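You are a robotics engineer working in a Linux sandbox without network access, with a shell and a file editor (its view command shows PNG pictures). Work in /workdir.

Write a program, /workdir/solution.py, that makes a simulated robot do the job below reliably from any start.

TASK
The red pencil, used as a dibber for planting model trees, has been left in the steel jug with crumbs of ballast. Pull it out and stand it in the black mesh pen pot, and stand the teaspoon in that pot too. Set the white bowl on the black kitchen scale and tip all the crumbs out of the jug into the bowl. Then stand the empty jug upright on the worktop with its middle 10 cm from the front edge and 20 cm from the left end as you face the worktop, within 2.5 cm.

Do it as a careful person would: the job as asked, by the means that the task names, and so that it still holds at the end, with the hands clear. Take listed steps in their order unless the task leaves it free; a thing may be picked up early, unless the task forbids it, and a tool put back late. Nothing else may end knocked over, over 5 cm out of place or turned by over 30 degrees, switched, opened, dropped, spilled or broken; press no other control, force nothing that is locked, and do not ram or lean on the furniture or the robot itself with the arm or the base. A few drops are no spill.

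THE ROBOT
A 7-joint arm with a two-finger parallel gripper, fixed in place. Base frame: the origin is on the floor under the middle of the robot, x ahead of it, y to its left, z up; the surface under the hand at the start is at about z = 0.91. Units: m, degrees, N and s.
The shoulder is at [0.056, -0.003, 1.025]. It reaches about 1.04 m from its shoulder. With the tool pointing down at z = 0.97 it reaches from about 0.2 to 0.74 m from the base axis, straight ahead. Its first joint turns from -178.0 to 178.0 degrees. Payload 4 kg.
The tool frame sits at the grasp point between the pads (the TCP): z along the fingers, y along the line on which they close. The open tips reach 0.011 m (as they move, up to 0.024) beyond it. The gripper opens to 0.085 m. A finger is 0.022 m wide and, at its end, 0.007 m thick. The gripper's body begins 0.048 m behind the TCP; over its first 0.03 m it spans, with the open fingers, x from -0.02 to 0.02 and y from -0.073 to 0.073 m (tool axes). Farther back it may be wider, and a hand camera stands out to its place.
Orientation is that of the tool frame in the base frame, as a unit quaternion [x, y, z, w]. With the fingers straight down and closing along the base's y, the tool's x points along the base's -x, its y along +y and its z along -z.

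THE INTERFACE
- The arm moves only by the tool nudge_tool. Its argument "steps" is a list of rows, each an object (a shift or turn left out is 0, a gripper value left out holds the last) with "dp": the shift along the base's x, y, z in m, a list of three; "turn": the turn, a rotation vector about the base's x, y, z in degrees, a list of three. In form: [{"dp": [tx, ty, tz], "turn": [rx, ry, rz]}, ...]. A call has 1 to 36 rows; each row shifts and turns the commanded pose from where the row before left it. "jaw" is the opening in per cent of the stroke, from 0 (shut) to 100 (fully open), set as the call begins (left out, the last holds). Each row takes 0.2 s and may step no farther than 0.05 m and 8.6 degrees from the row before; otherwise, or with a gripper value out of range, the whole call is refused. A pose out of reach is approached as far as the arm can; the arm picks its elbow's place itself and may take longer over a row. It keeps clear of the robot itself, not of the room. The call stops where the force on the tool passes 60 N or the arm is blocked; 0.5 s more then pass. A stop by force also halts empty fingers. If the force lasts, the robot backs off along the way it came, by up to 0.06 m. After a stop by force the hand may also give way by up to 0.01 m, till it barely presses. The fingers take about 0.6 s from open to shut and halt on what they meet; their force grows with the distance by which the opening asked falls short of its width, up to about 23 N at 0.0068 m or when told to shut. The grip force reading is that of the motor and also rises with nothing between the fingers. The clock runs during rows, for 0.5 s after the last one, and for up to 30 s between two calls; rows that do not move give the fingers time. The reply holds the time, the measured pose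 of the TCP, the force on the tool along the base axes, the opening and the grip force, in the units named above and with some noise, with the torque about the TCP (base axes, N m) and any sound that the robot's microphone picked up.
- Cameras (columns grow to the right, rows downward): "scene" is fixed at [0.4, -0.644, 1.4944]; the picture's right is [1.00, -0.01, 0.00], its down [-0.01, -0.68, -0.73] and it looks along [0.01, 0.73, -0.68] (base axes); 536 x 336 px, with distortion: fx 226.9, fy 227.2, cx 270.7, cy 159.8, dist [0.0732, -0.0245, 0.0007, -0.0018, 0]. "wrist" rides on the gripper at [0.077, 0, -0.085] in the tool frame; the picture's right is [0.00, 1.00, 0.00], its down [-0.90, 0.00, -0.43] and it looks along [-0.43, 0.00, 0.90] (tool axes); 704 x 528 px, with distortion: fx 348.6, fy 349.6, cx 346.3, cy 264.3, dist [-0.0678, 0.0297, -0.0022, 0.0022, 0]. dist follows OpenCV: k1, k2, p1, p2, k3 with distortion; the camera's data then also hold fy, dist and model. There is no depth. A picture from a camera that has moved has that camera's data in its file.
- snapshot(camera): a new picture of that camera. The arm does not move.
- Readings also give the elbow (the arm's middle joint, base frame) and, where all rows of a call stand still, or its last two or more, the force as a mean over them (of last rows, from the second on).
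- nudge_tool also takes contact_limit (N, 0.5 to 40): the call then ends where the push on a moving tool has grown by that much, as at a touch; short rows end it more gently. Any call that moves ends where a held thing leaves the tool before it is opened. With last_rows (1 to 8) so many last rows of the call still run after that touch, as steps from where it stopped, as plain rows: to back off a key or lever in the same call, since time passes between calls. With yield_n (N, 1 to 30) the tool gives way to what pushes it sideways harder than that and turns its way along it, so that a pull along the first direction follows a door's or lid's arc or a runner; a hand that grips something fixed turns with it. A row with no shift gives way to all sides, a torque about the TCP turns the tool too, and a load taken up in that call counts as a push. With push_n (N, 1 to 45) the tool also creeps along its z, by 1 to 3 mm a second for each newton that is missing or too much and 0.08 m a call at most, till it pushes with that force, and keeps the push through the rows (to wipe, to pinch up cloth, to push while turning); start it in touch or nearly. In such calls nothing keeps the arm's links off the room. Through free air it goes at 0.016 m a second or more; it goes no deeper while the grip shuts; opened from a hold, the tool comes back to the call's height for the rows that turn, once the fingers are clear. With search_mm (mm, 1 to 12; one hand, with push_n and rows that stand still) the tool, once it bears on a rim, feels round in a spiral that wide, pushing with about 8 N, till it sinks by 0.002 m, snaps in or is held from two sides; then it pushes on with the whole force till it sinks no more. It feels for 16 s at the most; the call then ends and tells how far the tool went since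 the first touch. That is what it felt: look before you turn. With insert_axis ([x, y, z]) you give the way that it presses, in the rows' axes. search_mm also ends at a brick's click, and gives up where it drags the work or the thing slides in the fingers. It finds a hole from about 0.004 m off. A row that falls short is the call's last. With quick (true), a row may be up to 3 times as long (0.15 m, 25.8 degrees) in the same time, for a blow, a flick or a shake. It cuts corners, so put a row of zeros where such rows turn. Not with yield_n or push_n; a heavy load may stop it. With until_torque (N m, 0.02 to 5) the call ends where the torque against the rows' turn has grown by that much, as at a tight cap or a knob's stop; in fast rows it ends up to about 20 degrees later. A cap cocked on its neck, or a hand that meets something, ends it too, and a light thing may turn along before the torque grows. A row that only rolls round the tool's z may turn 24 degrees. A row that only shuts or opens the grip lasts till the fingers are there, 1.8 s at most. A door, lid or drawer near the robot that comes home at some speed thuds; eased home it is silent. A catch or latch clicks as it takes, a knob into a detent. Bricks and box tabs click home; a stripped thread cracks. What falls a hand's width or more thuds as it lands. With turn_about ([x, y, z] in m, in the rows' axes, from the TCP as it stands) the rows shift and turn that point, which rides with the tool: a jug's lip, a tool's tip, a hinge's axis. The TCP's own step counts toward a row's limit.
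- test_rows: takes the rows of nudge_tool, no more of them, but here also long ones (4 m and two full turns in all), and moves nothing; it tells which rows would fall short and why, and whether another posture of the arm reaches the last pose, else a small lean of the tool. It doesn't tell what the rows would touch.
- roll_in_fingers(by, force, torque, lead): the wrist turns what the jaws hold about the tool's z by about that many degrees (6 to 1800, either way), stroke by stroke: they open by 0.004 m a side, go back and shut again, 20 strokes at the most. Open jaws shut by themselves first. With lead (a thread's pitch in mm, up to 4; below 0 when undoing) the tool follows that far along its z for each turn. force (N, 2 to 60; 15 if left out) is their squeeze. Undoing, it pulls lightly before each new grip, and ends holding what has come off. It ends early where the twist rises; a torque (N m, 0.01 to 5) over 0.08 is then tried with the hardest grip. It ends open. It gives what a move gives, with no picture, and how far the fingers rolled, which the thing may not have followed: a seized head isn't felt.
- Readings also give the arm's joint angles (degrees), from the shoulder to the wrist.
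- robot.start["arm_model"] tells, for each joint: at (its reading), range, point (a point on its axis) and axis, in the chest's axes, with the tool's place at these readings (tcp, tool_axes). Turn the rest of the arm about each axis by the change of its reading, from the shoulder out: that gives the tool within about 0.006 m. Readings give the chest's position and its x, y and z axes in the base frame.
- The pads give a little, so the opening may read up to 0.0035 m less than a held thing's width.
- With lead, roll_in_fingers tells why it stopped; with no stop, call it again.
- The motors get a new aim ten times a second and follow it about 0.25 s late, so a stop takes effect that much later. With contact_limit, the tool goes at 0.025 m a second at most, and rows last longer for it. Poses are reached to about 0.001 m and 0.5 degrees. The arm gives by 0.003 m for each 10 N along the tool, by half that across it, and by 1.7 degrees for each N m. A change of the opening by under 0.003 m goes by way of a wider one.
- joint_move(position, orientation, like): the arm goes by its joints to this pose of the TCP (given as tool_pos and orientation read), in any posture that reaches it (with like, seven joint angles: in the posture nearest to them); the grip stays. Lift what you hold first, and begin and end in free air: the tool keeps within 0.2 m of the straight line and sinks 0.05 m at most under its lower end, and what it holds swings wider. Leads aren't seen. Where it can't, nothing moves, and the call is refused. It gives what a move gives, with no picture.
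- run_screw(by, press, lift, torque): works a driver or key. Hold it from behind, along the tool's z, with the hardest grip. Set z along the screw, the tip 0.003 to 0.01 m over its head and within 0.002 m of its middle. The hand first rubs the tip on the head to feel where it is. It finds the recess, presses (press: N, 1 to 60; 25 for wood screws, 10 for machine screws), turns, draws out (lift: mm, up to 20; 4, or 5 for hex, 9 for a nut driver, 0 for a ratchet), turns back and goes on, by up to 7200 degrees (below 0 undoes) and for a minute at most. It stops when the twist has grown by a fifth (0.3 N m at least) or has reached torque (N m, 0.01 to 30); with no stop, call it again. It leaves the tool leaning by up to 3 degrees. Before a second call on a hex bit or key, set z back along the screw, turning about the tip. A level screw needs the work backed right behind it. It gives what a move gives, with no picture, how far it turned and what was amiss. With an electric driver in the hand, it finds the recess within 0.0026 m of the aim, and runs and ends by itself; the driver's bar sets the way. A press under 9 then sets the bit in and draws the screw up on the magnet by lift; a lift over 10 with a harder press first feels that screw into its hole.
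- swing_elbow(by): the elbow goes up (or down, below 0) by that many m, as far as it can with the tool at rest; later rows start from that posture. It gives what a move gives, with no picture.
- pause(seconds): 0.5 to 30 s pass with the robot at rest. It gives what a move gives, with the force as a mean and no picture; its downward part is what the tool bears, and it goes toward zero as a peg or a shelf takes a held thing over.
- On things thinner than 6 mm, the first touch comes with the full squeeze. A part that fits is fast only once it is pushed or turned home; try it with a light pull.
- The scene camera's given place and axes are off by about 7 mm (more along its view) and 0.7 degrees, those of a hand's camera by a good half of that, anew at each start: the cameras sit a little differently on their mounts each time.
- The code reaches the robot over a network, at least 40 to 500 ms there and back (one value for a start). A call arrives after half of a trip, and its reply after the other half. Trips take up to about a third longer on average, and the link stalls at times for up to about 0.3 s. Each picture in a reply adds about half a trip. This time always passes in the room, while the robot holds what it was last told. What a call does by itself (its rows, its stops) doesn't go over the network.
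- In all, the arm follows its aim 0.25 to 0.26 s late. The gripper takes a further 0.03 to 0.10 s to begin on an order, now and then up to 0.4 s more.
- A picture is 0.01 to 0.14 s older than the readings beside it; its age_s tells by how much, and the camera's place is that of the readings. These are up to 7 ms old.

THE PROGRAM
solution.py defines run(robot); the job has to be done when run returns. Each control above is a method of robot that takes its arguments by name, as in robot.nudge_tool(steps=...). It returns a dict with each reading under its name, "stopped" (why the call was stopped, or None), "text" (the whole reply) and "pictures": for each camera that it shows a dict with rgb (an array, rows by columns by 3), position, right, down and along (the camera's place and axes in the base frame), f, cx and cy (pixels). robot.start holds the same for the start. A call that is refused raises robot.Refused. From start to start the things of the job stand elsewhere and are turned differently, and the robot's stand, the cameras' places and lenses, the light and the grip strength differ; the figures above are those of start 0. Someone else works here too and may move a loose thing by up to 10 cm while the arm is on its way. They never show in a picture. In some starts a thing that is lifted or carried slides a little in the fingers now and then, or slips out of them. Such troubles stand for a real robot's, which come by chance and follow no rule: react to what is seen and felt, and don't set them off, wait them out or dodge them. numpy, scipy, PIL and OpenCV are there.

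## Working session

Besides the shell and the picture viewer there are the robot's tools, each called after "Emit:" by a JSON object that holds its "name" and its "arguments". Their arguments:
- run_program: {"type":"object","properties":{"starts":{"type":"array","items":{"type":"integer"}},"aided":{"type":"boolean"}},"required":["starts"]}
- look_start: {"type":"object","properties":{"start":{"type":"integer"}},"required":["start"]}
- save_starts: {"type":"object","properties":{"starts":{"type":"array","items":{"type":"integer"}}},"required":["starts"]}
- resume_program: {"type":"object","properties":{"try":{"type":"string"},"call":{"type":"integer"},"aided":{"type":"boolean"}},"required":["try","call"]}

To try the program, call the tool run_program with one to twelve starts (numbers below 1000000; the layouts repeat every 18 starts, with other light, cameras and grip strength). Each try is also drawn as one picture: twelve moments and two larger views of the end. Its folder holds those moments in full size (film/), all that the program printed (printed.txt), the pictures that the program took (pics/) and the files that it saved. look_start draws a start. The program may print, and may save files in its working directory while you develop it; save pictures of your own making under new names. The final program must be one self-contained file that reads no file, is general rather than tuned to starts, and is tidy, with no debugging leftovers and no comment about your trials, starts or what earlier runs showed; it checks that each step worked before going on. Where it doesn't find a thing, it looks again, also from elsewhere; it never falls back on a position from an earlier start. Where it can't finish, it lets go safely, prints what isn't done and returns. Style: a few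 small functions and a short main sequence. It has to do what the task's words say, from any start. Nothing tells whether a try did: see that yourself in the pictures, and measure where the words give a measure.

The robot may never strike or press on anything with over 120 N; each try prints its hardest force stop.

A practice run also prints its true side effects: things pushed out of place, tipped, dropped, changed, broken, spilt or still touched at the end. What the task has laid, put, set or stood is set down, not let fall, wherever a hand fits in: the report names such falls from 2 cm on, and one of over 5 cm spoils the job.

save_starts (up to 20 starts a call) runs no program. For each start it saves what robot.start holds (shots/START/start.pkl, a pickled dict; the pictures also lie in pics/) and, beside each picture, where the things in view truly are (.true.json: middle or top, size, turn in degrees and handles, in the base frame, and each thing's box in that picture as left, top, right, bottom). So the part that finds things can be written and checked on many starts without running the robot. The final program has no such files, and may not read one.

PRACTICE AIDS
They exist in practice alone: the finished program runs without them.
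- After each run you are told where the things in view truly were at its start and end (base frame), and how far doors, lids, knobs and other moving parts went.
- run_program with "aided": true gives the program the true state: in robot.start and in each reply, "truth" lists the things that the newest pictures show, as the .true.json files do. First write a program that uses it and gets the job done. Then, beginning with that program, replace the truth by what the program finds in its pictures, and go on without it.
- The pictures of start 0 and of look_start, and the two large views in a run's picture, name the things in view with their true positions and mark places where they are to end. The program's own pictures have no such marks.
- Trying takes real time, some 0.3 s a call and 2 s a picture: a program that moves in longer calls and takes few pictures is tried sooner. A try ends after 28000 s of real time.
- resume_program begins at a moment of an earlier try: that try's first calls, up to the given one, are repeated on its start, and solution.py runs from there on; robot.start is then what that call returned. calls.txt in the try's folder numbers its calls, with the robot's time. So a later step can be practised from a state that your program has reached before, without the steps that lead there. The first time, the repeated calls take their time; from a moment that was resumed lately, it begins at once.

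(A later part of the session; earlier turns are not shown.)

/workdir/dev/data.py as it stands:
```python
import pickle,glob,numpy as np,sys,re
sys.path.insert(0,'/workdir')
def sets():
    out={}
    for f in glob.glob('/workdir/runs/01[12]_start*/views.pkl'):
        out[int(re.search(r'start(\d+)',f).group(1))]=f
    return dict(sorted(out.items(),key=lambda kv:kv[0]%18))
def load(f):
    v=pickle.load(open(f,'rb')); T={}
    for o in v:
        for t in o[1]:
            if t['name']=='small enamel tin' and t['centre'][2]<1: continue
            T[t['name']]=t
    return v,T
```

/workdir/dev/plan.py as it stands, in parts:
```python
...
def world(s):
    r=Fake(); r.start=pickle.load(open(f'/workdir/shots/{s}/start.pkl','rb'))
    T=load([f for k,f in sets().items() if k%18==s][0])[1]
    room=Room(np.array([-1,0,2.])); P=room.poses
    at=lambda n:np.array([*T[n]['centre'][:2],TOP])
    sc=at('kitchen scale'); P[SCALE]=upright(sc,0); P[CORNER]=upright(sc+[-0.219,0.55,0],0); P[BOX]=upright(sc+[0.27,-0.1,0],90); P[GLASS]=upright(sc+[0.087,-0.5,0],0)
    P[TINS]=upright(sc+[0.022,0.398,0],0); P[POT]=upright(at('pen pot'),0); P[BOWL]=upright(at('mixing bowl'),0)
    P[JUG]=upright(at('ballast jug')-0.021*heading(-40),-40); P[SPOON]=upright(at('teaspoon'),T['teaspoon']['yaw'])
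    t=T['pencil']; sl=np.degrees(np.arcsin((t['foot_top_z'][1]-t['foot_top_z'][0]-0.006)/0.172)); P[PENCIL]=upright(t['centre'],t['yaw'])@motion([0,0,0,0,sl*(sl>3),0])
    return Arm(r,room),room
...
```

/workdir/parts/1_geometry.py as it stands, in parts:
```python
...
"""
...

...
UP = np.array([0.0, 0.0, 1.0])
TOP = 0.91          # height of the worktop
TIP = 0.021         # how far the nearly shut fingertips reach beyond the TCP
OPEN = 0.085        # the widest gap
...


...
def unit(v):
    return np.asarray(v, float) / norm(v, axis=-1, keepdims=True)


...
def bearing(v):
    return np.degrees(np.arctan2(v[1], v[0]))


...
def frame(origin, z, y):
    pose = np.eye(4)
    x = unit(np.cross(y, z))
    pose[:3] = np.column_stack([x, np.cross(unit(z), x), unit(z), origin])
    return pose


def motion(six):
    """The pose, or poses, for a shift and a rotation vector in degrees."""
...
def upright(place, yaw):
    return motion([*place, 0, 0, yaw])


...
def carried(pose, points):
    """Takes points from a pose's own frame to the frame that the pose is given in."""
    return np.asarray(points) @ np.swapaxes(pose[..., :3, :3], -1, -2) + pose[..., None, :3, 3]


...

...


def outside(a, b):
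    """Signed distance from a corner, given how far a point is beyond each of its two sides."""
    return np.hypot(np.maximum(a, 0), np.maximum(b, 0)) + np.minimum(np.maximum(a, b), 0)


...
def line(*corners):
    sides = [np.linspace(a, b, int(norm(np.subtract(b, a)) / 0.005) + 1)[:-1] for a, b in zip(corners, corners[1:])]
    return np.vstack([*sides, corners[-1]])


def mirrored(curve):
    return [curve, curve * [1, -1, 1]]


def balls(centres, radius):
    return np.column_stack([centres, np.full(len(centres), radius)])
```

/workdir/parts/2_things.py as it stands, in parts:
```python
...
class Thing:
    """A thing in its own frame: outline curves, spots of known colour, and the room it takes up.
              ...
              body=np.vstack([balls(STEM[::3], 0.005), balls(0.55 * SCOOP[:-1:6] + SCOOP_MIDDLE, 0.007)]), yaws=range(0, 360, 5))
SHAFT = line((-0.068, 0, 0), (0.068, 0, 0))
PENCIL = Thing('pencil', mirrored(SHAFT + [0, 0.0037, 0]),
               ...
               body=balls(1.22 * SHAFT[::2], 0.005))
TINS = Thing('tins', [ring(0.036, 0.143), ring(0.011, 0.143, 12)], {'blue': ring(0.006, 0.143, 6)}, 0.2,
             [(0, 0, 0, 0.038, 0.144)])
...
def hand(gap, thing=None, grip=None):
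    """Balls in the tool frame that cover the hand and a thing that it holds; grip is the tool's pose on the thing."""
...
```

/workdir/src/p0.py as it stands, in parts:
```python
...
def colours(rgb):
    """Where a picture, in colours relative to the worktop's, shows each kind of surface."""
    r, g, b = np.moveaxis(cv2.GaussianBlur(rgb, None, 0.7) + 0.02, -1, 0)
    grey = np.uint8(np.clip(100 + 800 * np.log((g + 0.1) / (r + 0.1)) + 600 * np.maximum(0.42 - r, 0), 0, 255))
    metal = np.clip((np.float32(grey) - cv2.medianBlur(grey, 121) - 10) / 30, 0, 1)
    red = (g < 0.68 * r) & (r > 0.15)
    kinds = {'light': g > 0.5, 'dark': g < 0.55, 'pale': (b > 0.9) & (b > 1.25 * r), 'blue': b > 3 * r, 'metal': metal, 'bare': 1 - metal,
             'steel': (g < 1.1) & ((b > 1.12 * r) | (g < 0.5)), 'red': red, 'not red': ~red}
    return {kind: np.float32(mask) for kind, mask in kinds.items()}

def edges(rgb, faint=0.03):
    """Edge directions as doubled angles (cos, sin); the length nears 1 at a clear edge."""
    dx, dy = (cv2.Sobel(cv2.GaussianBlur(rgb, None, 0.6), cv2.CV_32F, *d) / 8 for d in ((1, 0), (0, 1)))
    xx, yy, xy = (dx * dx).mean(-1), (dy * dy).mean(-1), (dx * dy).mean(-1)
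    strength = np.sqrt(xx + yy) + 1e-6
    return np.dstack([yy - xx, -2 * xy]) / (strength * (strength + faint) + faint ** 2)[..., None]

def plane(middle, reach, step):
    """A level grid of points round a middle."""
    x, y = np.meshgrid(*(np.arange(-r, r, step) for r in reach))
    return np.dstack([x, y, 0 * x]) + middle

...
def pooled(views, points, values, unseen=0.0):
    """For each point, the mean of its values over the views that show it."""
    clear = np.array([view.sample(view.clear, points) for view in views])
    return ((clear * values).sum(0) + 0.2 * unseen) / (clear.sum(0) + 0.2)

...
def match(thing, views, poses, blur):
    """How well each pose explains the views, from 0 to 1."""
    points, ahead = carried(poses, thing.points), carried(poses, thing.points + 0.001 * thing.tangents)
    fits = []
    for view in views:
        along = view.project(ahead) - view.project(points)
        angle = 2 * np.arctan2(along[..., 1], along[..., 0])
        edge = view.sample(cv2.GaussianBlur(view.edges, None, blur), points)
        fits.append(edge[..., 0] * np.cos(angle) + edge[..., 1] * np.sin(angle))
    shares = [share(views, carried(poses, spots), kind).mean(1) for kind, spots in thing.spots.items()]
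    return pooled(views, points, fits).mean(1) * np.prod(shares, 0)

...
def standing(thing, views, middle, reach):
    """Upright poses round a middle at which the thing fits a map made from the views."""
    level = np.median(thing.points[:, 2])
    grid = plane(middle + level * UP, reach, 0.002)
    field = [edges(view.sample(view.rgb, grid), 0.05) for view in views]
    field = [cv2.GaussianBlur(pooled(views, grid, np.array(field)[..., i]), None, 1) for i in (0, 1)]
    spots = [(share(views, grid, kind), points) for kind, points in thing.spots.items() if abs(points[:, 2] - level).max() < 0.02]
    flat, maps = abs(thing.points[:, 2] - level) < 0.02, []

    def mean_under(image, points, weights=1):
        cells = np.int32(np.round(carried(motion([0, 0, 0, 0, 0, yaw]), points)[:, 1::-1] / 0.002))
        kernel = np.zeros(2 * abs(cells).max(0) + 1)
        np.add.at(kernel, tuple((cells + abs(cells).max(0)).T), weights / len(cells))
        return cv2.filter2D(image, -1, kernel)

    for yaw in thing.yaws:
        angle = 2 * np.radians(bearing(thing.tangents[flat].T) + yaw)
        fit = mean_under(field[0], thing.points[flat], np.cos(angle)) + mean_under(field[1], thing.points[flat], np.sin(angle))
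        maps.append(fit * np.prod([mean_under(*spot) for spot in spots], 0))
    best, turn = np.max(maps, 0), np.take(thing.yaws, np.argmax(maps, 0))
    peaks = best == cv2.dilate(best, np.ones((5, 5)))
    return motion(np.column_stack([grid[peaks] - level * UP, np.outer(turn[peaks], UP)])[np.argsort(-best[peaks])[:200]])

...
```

```bash
cd /workdir && cat > parts/3_vision.py <<'E'
# ---------------------------------------------------------------- seeing

def woody(rgb):
    r, g, b = np.moveaxis(rgb, -1, 0)
    return (r > 1.45 * b) & (r < 2.3 * b) & (g > 0.68 * r)


def colours(rgb):
    """Where a picture, in colours relative to the worktop's, shows each kind of surface."""
    r, g, b = np.moveaxis(cv2.GaussianBlur(rgb, None, 0.7) + 0.02, -1, 0)
    grey = np.uint8(np.clip(100 + 800 * np.log((g + 0.1) / (r + 0.1)) + 600 * np.maximum(0.42 - r, 0), 0, 255))
    metal = np.clip((np.float32(grey) - cv2.medianBlur(grey, 121) - 10) / 30, 0, 1)
    red = (g < 0.68 * r) & (r > 0.15)
    kinds = {'light': g > 0.5, 'dark': g < 0.55, 'pale': (b > 0.9) & (b > 1.25 * r), 'blue': b > 3 * r,
             'steel': (g < 1.1) & ((b > 1.12 * r) | (g < 0.5)), 'metal': metal, 'bare': 1 - metal,
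             'red': red, 'not red': ~red}
    return {kind: np.float32(mask) for kind, mask in kinds.items()}


def edges(rgb, faint=0.03):
    """Edge directions as doubled angles (cos, sin); the length nears 1 at a clear edge."""
    dx, dy = (cv2.Sobel(cv2.GaussianBlur(rgb, None, 0.6), cv2.CV_32F, *d) / 8 for d in ((1, 0), (0, 1)))
    xx, yy, xy = (dx * dx).mean(-1), (dy * dy).mean(-1), (dx * dy).mean(-1)
    strength = np.sqrt(xx + yy) + 1e-6
    return np.dstack([yy - xx, -2 * xy]) / (strength * (strength + faint) + faint ** 2)[..., None]


def plane(middle, reach, step):
    """A level grid of points round a middle."""
    x, y = np.meshgrid(*(np.arange(-r, r, step) for r in reach))
    return np.dstack([x, y, 0 * x]) + middle


class View:
    """A picture of the hand camera. What the hand's balls hide is marked as not clear."""

    def __init__(self, picture, tool, mount, wood, shape):
        self.lens = np.array([[picture['f'], 0, picture['cx']], [0, picture['fy'], picture['cy']], [0, 0, 1]])
        self.rgb = cv2.undistort(np.float32(picture['rgb'] / wood), self.lens, np.array(picture['dist']))
        self.camera, self.colours, self.edges = tool @ mount, colours(self.rgb), edges(self.rgb)
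        self.clear = np.pad(np.ones(np.subtract(self.rgb.shape[:2], 8), np.float32), 4)
        for seen, radius in zip(carried(inv(mount), shape[:, :3]) @ self.lens.T, shape[:, 3]):
            if seen[2] > 1.2 * radius:
                cv2.circle(self.clear, np.int32(seen[:2] / seen[2]), int(1.2 * picture['f'] * radius / seen[2]), 0, -1)

    def project(self, points):
        seen = carried(inv(self.camera), points) @ self.lens.T
        return np.float32(seen[..., :2] / np.maximum(seen[..., 2:], 1e-3))

    def sample(self, image, points):
        return cv2.remap(image, self.project(points), None, cv2.INTER_LINEAR)

    def rays(self, pixels):
        return np.column_stack([pixels, np.ones(len(pixels))]) @ (self.camera[:3, :3] @ inv(self.lens)).T


def meet(origin, rays, point=TOP * UP, normal=UP):
    """Where rays meet a plane."""
    return origin + rays * ((point - origin) @ normal / (rays @ normal))[:, None]


def mount_error(views, wood):
    """The shift and turn of the camera on its mount that makes the grain of the worktop agree between views."""
    step, spread = 0.00125, np.repeat([0.003, 0.3], 3)
    grid = plane(MIDDLE, REACH, step)
    maps = [view.sample(view.rgb, grid) * np.float32(wood) for view in views]
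    masks = [cv2.erode(np.uint8(woody(rgb) & (rgb[..., 0] > 70)), np.ones((31, 31))) for rgb in maps]
    grain = [np.uint8(np.clip(128 + 8 * (rgb - cv2.GaussianBlur(rgb, None, 5))[..., 1], 0, 255)) for rgb in maps]
    pairs = []
    for i, j in combinations(range(len(views)), 2):
        marks = cv2.goodFeaturesToTrack(grain[i], 150, 0.05, 12, mask=masks[i] & masks[j], blockSize=15)
        if marks is not None:
            found, ok, _ = cv2.calcOpticalFlowPyrLK(grain[i], grain[j], marks, None, winSize=(31, 31), maxLevel=2)
            spots = (grid[0, 0] + step * pixels[ok > 0] @ np.eye(2, 3) for pixels in (marks, found))
            pairs.append([(views[k].camera, carried(inv(views[k].camera), its)) for k, its in zip((i, j), spots)])

    def misfit(six):
        def landed(camera, rays):
            camera = camera @ motion(six * spread)
            return meet(camera[:3, 3], rays @ camera[:3, :3].T)[:, :2].ravel()
        return np.concatenate([(landed(*a) - landed(*b)) / 0.0003 for a, b in pairs] + [six])

    return motion(least_squares(misfit, np.zeros(6), loss='cauchy').x * spread)


def pooled(views, points, values, unseen=0.0):
    """For each point, the mean of its values over the views that show it."""
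    clear = np.array([view.sample(view.clear, points) for view in views])
    return ((clear * values).sum(0) + 0.2 * unseen) / (clear.sum(0) + 0.2)


def share(views, points, kind):
    return pooled(views, points, [view.sample(view.colours[kind], points) for view in views], 0.5)


def match(thing, views, poses, blur=0.7):
    """How well each pose explains the views, from 0 to 1."""
    points, ahead = carried(poses, thing.points), carried(poses, thing.points + 0.001 * thing.tangents)
    fits = []
    for view in views:
        along = view.project(ahead) - view.project(points)
        angle = 2 * np.arctan2(along[..., 1], along[..., 0])
        edge = view.sample(cv2.GaussianBlur(view.edges, None, blur), points)
        fits.append(edge[..., 0] * np.cos(angle) + edge[..., 1] * np.sin(angle))
    shares = [share(views, carried(poses, spots), kind).mean(1) for kind, spots in thing.spots.items()]
    return pooled(views, points, fits).mean(1) * np.prod(shares, 0)


def refine(thing, views, pose, spread=None, pivot=np.eye(4)):
    """The best score and pose near a guess, by ever finer random shifts and turns of a frame on the thing."""
    if spread is None:
        spread = [0.004, 0.004, 0.004, 0, 3, 3] if slants(pose) else [0.004, 0.004, 0, 0, 0, 5 * (len(thing.yaws) > 1)]
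    rng = np.random.default_rng(0)
    for size in 0.6 ** np.arange(7):
        steps = rng.normal(size=(120, 6)) * np.linspace(0, size, 120)[:, None] * spread
        poses = pose @ pivot @ motion(steps) @ inv(pivot)
        scores = match(thing, views, poses, 0.6 + 1.5 * size)
        pose = poses[scores.argmax()]
    return scores.max(), pose


def standing(thing, views, middle, reach):
    """Upright poses round a middle at which the thing fits a map made from the views."""
    level, step = np.median(thing.points[:, 2]), 0.002
    grid = plane(middle + level * UP, reach, step)
    field = np.array([edges(view.sample(view.rgb, grid), 0.05) for view in views])
    field = [cv2.GaussianBlur(pooled(views, grid, field[..., i]), None, 1) for i in (0, 1)]
    spots = [(share(views, grid, kind), its) for kind, its in thing.spots.items() if abs(its[:, 2] - level).max() < 0.02]
    flat, maps = abs(thing.points[:, 2] - level) < 0.02, []

    def mean_under(image, points, weights=1):
        cells = np.int32(np.round(carried(upright([0, 0, 0], yaw), points)[:, 1::-1] / step))
        kernel = np.zeros(2 * abs(cells).max(0) + 1)
        np.add.at(kernel, tuple((cells + abs(cells).max(0)).T), weights / len(cells))
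        return cv2.filter2D(image, -1, kernel)

    for yaw in thing.yaws:
        angle = 2 * np.radians(bearing(thing.tangents[flat].T) + yaw)
        fit = sum(mean_under(part, thing.points[flat], wave(angle)) for part, wave in zip(field, (np.cos, np.sin)))
        maps.append(fit * np.prod([mean_under(*spot) for spot in spots], 0))
    best, turn = np.max(maps, 0), np.take(thing.yaws, np.argmax(maps, 0))
    peaks = best == cv2.dilate(best, np.ones((5, 5)))
    return motion(np.column_stack([grid[peaks] - level * UP, np.outer(turn[peaks], UP)])[np.argsort(-best[peaks])[:200]])


def red_strokes(view):
    """The rays to the two ends of each long, thin red patch in a view."""
    _, labels, stats, _ = cv2.connectedComponentsWithStats(np.uint8(view.colours['red'] * view.clear))
    for label in np.flatnonzero(stats[1:, 4] > 50) + 1:
        pixels = np.float32(np.argwhere(labels == label)[:, ::-1])
        along, middle = cv2.fitLine(pixels, cv2.DIST_WELSCH, 0, 0.01, 0.01).reshape(2, 2)
        spans = (pixels - middle) @ along
        if np.ptp(spans) ** 2 > 4 * len(pixels):
            yield view.rays(middle + np.outer([spans.min(), spans.max()], along))


def pencils(views):
    """Poses of a pencil, lying or slanting, that line up with red strokes; x points to its lower end."""
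    strokes = [(view.camera[:3, 3], rays) for view in views for rays in red_strokes(view)]
    poses = []
    for eye, rays in strokes:
        ends = meet(eye, rays, (TOP + 0.004) * UP)
        options = [ends, ends[::-1]]
        for other, its in strokes:
            if norm(other - eye) > 0.02:
                ends = meet(eye, rays, other, np.cross(*its))
                options += [ends[np.argsort(-ends[:, 2])]] * bool(TOP + 0.03 < ends[:, 2].max() < TOP + 0.2)
        for high, low in options:
            if low[2] > TOP - 0.01 and 0.04 < norm(high - low) < 0.18:
                across = np.cross(UP, low - high)
                poses.append(frame(high + 0.068 * unit(low - high), np.cross(low - high, across), across))
    return np.reshape(poses, (-1, 4, 4))


def search(thing, views, allowed, middle=MIDDLE, reach=REACH):
    """The best score and pose of a thing among the allowed places. A pencil is taken to lie flat if in doubt."""
    poses = pencils(views) if thing is PENCIL else standing(thing, views, middle, reach)
    poses = poses[allowed(poses)]
    groups = [its for its in (poses[slants(poses)], poses[~slants(poses)]) if len(its)]
    found = [refine(thing, views, its[i]) for its in groups for i in np.argsort(-match(thing, views, its, 2))[:3]]
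    return max(found, key=lambda one: one[0] * (0.75 if slants(one[1]) else 1), default=(0, None))


E
python - <<'E'
import re
p='/workdir/parts/1_geometry.py'; s=open(p).read()
s=s.replace("from itertools import product","from itertools import combinations, product")
s=s.replace("""OPEN = 0.085        # the widest gap
""","""OPEN = 0.085        # the widest gap
MIDDLE, REACH = np.array([0.62, -0.07, TOP]), (0.38, 0.78)    # the area that is searched
""")
s=s.replace("""def outside(a, b):""","""def slants(pose):
    return pose[..., 2, 2] < 0.9999


def outside(a, b):""")
open(p,'w').write(s)
E
cat > dev/common.py <<'E'
from data import *
import time
for f in ('1_geometry','2_things','3_vision'): exec(open(f'/workdir/parts/{f}.py').read())
np.set_printoptions(precision=1,suppress=True,linewidth=200)
M=pickle.load(open('/workdir/dev/mounts.pkl','rb'))
def getviews(s,cal=True):
    v,T=load(sets()[s]); m0,m=M[s]
    a=np.vstack([o[0]['rgb'][::4,::4].reshape(-1,3) for o in v]).astype(float)
    wood=np.median(a[woody(a)&(a[:,0]>70)],0)
    return [View(o[0],frame(o[0]['position'],o[0]['along'],o[0]['down'])@inv(m0),m if cal else m0,wood,hand(o[2])) for o in v],T,wood
def show(view,items=()):
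    im=np.uint8(np.clip(view.rgb*[165,126,90],0,255))[...,::-1].copy(); im[view.clear<0.5]+=np.uint8([40,0,0])
    for pts in items:
        for p in view.project(pts): 
            if abs(p).max()<2000: cv2.circle(im,np.int32(p*16),16,(0,255,0),-1,cv2.LINE_AA,4)
    return im
NAMES={'jug':'ballast jug','pen pot':'pen pot','bowl':'mixing bowl','scale':'kitchen scale','teaspoon':'teaspoon','tins':'small enamel tin','pencil':'pencil'}
E
cat > dev/t_cal.py <<'E'
from common import *
for s in list(sets())[:6]:
    views,T,wood=getviews(s,False); t=time.time(); E=mount_error(views[:6],wood); m0,m=M[s]; D=inv(m)@m0@E
    print(s,D[:3,3]*1e3,Rot.from_matrix(D[:3,:3]).as_rotvec(degrees=True)*10,E[:3,3]*1e3,round(time.time()-t,1))
cv2.imwrite('/tmp/a.png',np.hstack([show(views[0]),show(views[3])]))
for s in sets():
    views,T,_=getviews(s); t=T['pencil']; o=''
    for vs in (views[:6],views[3:]):
        sc,P=search(PENCIL,vs,lambda p:p[:,0,3]>0); e=inv(P)@[*t['centre'],1]
        o+=f" | {sc:.2f} err {e[:3]*1e3} yaw {(bearing(P[:3,0])-t['yaw']+90)%180-90:+.1f} slope {np.degrees(np.arcsin(-P[2,0])):.1f}"
    print(s%18,o)
E
cd dev && python t_cal.py
```

```text
18 [-0.2  0.2  0. ] [0.2 0.2 0. ] [ 0.9 -1.3 -7.4] 1.0
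19 [-0.1  0.1  0. ] [ 0.1 -0.1 -0. ] [ 0.8 -6.6  0.3] 0.9
20 [-0.  -0.1 -0. ] [-0.1  0.   0. ] [ 1.6 -3.8  5. ] 1.0
21 [-0.1  0.1  0.1] [0.2 0.  0. ] [ 0.1 -2.5  3. ] 0.9
22 [-0.   0.1  0. ] [ 0.1 -0.1 -0.1] [-2.2  1.8 -0.7] 0.8
23 [-0.1  0.1 -0.1] [0.1 0.1 0. ] [1.9 0.3 5.9] 0.9
0  | 0.29 err [-16.6  -0.1   0. ] yaw -0.5 slope -0.0 | 0.38 err [11.6 -0.2  0. ] yaw -0.5 slope -0.0
1  | 0.21 err [-8.   0.4  0. ] yaw +0.3 slope -0.0 | 0.28 err [-8.1  0.1  0. ] yaw +0.3 slope -0.0
2  | 0.29 err [ 6.5 -2.   0. ] yaw +0.2 slope -0.0 | 0.31 err [ 6.4 -2.1  0. ] yaw +0.2 slope -0.0
3  | 0.39 err [7.6 0.4 0. ] yaw -0.2 slope -0.0 | 0.41 err [5.2 0.6 0. ] yaw +0.0 slope -0.0
4  | 0.26 err [-15.    0.3   0. ] yaw +0.1 slope -0.0 | 0.29 err [-8.1 -0.2  0. ] yaw +0.1 slope -0.0
5  | 0.24 err [-9.   0.6  0. ] yaw +0.2 slope -0.0 | 0.29 err [-4.9  0.4  0. ] yaw +0.3 slope -0.0
6  | 0.53 err [-3.8  0.1 -0.5] yaw +0.6 slope 18.8 | 0.52 err [-5.9 -0.1 -0.1] yaw +0.6 slope 19.0
7  | 0.25 err [13.5 -0.9  0. ] yaw -0.5 slope -0.0 | 0.29 err [-14.8   1.1   0. ] yaw +0.3 slope -0.0
8  | 0.06 err [ 7.1 -1.3  0. ] yaw -0.6 slope -0.0 | 0.13 err [-7.4  2.   0. ] yaw +0.3 slope -0.0
9  | 0.50 err [-3.9 -0.4 -0.4] yaw -0.7 slope 14.9 | 0.55 err [-6.8 -0.4 -0.1] yaw -0.2 slope 16.5
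10  | 0.09 err [-7.8  0.7 -0.6] yaw +2.3 slope 55.0 | 0.10 err [-8.9  0.3  0.3] yaw +3.2 slope 57.1
11  | 0.31 err [-9.2  1.1  0. ] yaw +0.2 slope -0.0 | 0.30 err [ 9.3 -0.5  0. ] yaw +0.3 slope -0.0
12  | 0.47 err [-8.2  0.5 -1.9] yaw -0.2 slope 15.6 | 0.51 err [-7.5  0.2 -1. ] yaw +0.1 slope 16.3
13  | 0.25 err [7.2 1.9 0. ] yaw -0.2 slope -0.0 | 0.31 err [-6.3 -1.4  0. ] yaw +0.2 slope -0.0
14  | 0.28 err [16.6 -0.3  0. ] yaw -0.1 slope -0.0 | 0.33 err [-9.2 -1.1  0. ] yaw -0.1 slope -0.0
15  | 0.35 err [5.1 1.2 0. ] yaw -0.5 slope -0.0 | 0.27 err [9.5 1.6 0. ] yaw -0.5 slope -0.0
16  | 0.34 err [-8.4  1.3  0. ] yaw +0.1 slope -0.0 | 0.34 err [-8.4  1.   0. ] yaw +0.1 slope -0.0
17  | 0.47 err [-5.9  0.4 -1.5] yaw +0.3 slope 25.9 | 0.53 err [-6.1  0.3 -1.5] yaw +0.2 slope 25.9
```

View /tmp/a.png

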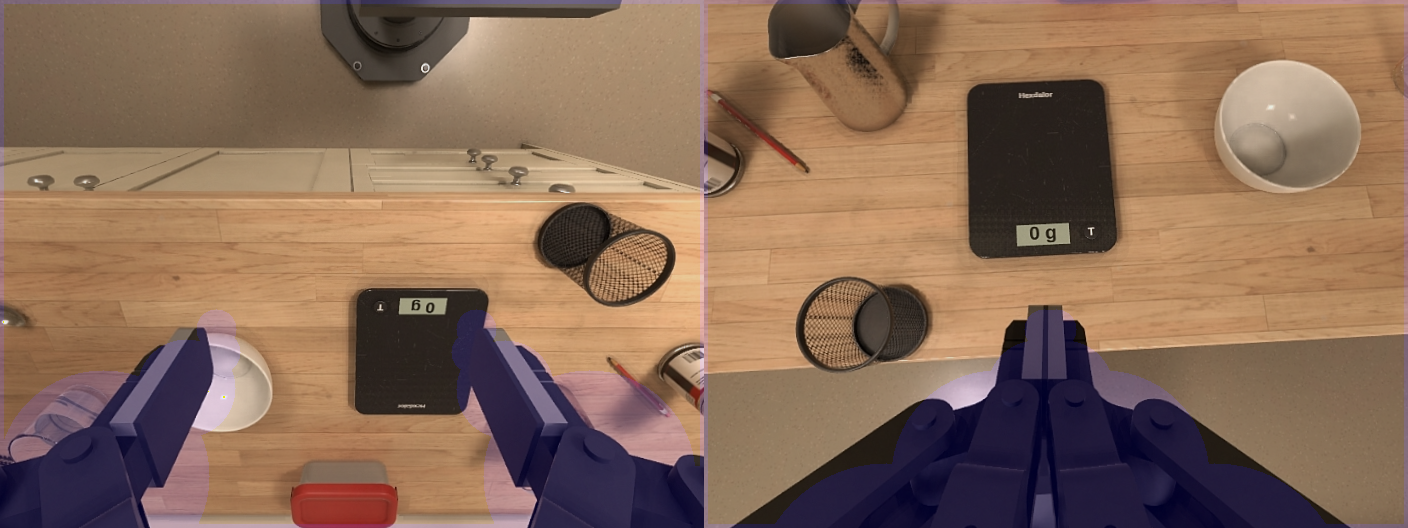

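```bash
cd /workdir && sed -i "s/int(1.2 \* picture\['f'\] \* radius \/ seen\[2\])/int(picture['f'] * (radius + 0.004) \/ seen[2])/" parts/3_vision.py && cat > dev/t_prof.py <<'E'
from common import *
ims=[]
for s in (18,21,22,25,32,6,17):
    views,T,_=getviews(s); t=T['pencil']; sl=np.degrees(np.arcsin((t['foot_top_z'][1]-t['foot_top_z'][0]-0.006)/0.172))
    P=upright(t['centre'],t['yaw'])@motion([0,0,0,0,sl*(sl>3),0]); g=carried(P,plane(np.zeros(3),(0.1,0.012),0.0003))
    v=views[-1]; a=np.uint8(np.clip(v.sample(v.rgb,g)*[165,126,90],0,255))[...,::-1]; b=np.uint8(v.sample(v.colours['red'],g)*255)[...,None].repeat(3,2)
    for im in (a,b):
        for x in range(-80,81,20): im[:8,int((x+100)/0.3)]=(0,255,0)
    ims.append(np.hstack([a,b]))
cv2.imwrite('/tmp/a.png',np.vstack(ims))
E
cd dev && python t_prof.py
```

```text
(no output)
```

View /tmp/a.png

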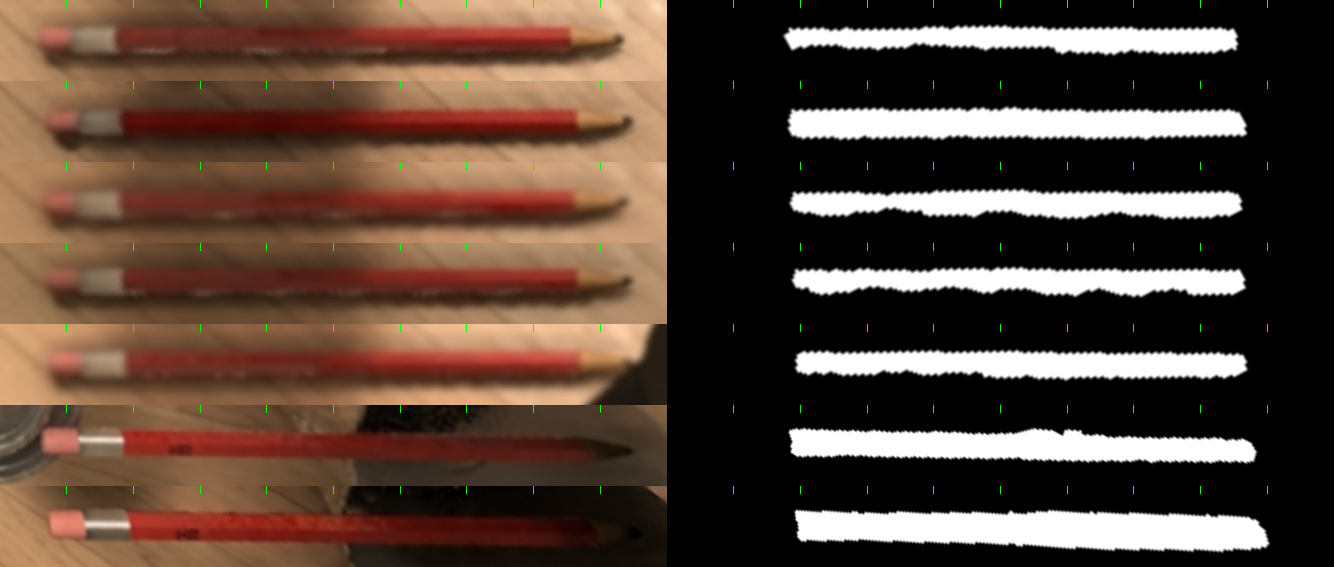

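```bash
cd /workdir && python - <<'E'
p='/workdir/parts/2_things.py'; s=open(p).read()
old=s[s.index("SHAFT = line"):s.index("TINS = Thing")]
new='''SHAFT = line((-0.066, 0, 0), (0.066, 0, 0))
PENCIL = Thing('pencil', mirrored(SHAFT + [0, 0.0037, 0]),
               {'red': SHAFT, 'not red': np.vstack([*mirrored(SHAFT[::2] + [0, 0.008, 0]),
                                                    *(SHAFT[::2] / 22 + [x, 0, 0] for x in (-0.072, 0.072))])}, 0.1,
               body=balls(np.linspace(-1.25 * SHAFT[-1], 1.25 * SHAFT[-1], 15), 0.005))
'''
s=s.replace(old,new); open(p,'w').write(s)
E
cd dev && sed -i '2,5d' t_cal.py && python t_cal.py
```

```text
0  | 0.29 err [3.4 0.3 0. ] yaw -0.5 slope -0.0 | 0.39 err [-2.7  0.1  0. ] yaw +0.2 slope -0.0
1  | 0.21 err [-3.4  0.5  0. ] yaw +0.3 slope -0.0 | 0.29 err [-3.6  0.3  0. ] yaw +0.3 slope -0.0
2  | 0.29 err [-4.3  1.9  0. ] yaw +0.2 slope -0.0 | 0.32 err [ 5.2 -2.1  0. ] yaw +0.3 slope -0.0
3  | 0.39 err [5.1 0.6 0. ] yaw -0.1 slope -0.0 | 0.43 err [5.1 0.7 0. ] yaw +0.0 slope -0.0
4  | 0.26 err [5.7 0.1 0. ] yaw -0.3 slope -0.0 | 0.30 err [4.8 0.3 0. ] yaw +0.3 slope -0.0
5  | 0.25 err [-5.   0.2  0. ] yaw +0.3 slope -0.0 | 0.30 err [-5.   0.3  0. ] yaw +0.3 slope -0.0
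6  | 0.53 err [-4.4  0.1 -0.9] yaw +0.2 slope 18.2 | 0.53 err [-4.5  0.2 -0.9] yaw +0.1 slope 18.1
7  | 0.26 err [ 5.6 -0.7  0. ] yaw -0.5 slope -0.0 | 0.30 err [-5.4  1.   0. ] yaw +0.1 slope -0.0
8  | 0.07 err [ 4.3 -1.2  0. ] yaw -0.6 slope -0.0 | 0.13 err [ 4.2 -1.3  0. ] yaw -0.5 slope -0.0
9  | 0.51 err [-6.3 -0.1 -1.1] yaw -0.1 slope 16.8 | 0.55 err [-6.5 -0.2 -1.1] yaw -0.1 slope 16.5
10  | 0.10 err [-7.3  0.2 -0.5] yaw +0.5 slope 54.0 | 0.10 err [-6.2  0.3  0.2] yaw +3.5 slope 57.4
11  | 0.30 err [-5.  1.  0.] yaw +0.2 slope -0.0 | 0.32 err [-4.8  0.6  0. ] yaw +0.3 slope -0.0
12  | 0.49 err [-5.5  0.5 -2.1] yaw -0.3 slope 15.2 | 0.53 err [-6.7  0.4 -1.5] yaw -0.1 slope 15.4
13  | 0.27 err [4.8 2.2 0. ] yaw -0.5 slope -0.0 | 0.32 err [4.2 1.5 0. ] yaw +0.2 slope -0.0
14  | 0.28 err [5.6 0.2 0. ] yaw -0.3 slope -0.0 | 0.34 err [5.7 0.7 0. ] yaw -0.1 slope -0.0
15  | 0.36 err [3.3 1.5 0. ] yaw -0.1 slope -0.0 | 0.29 err [3.9 1.9 0. ] yaw -0.5 slope -0.0
16  | 0.34 err [-5.3  1.1  0. ] yaw +0.1 slope -0.0 | 0.34 err [-5.2  0.6  0. ] yaw +0.1 slope -0.0
17  | 0.48 err [-6.1  0.5 -2. ] yaw +0.1 slope 25.3 | 0.53 err [-6.2  0.4 -1.8] yaw -0.1 slope 25.1
```

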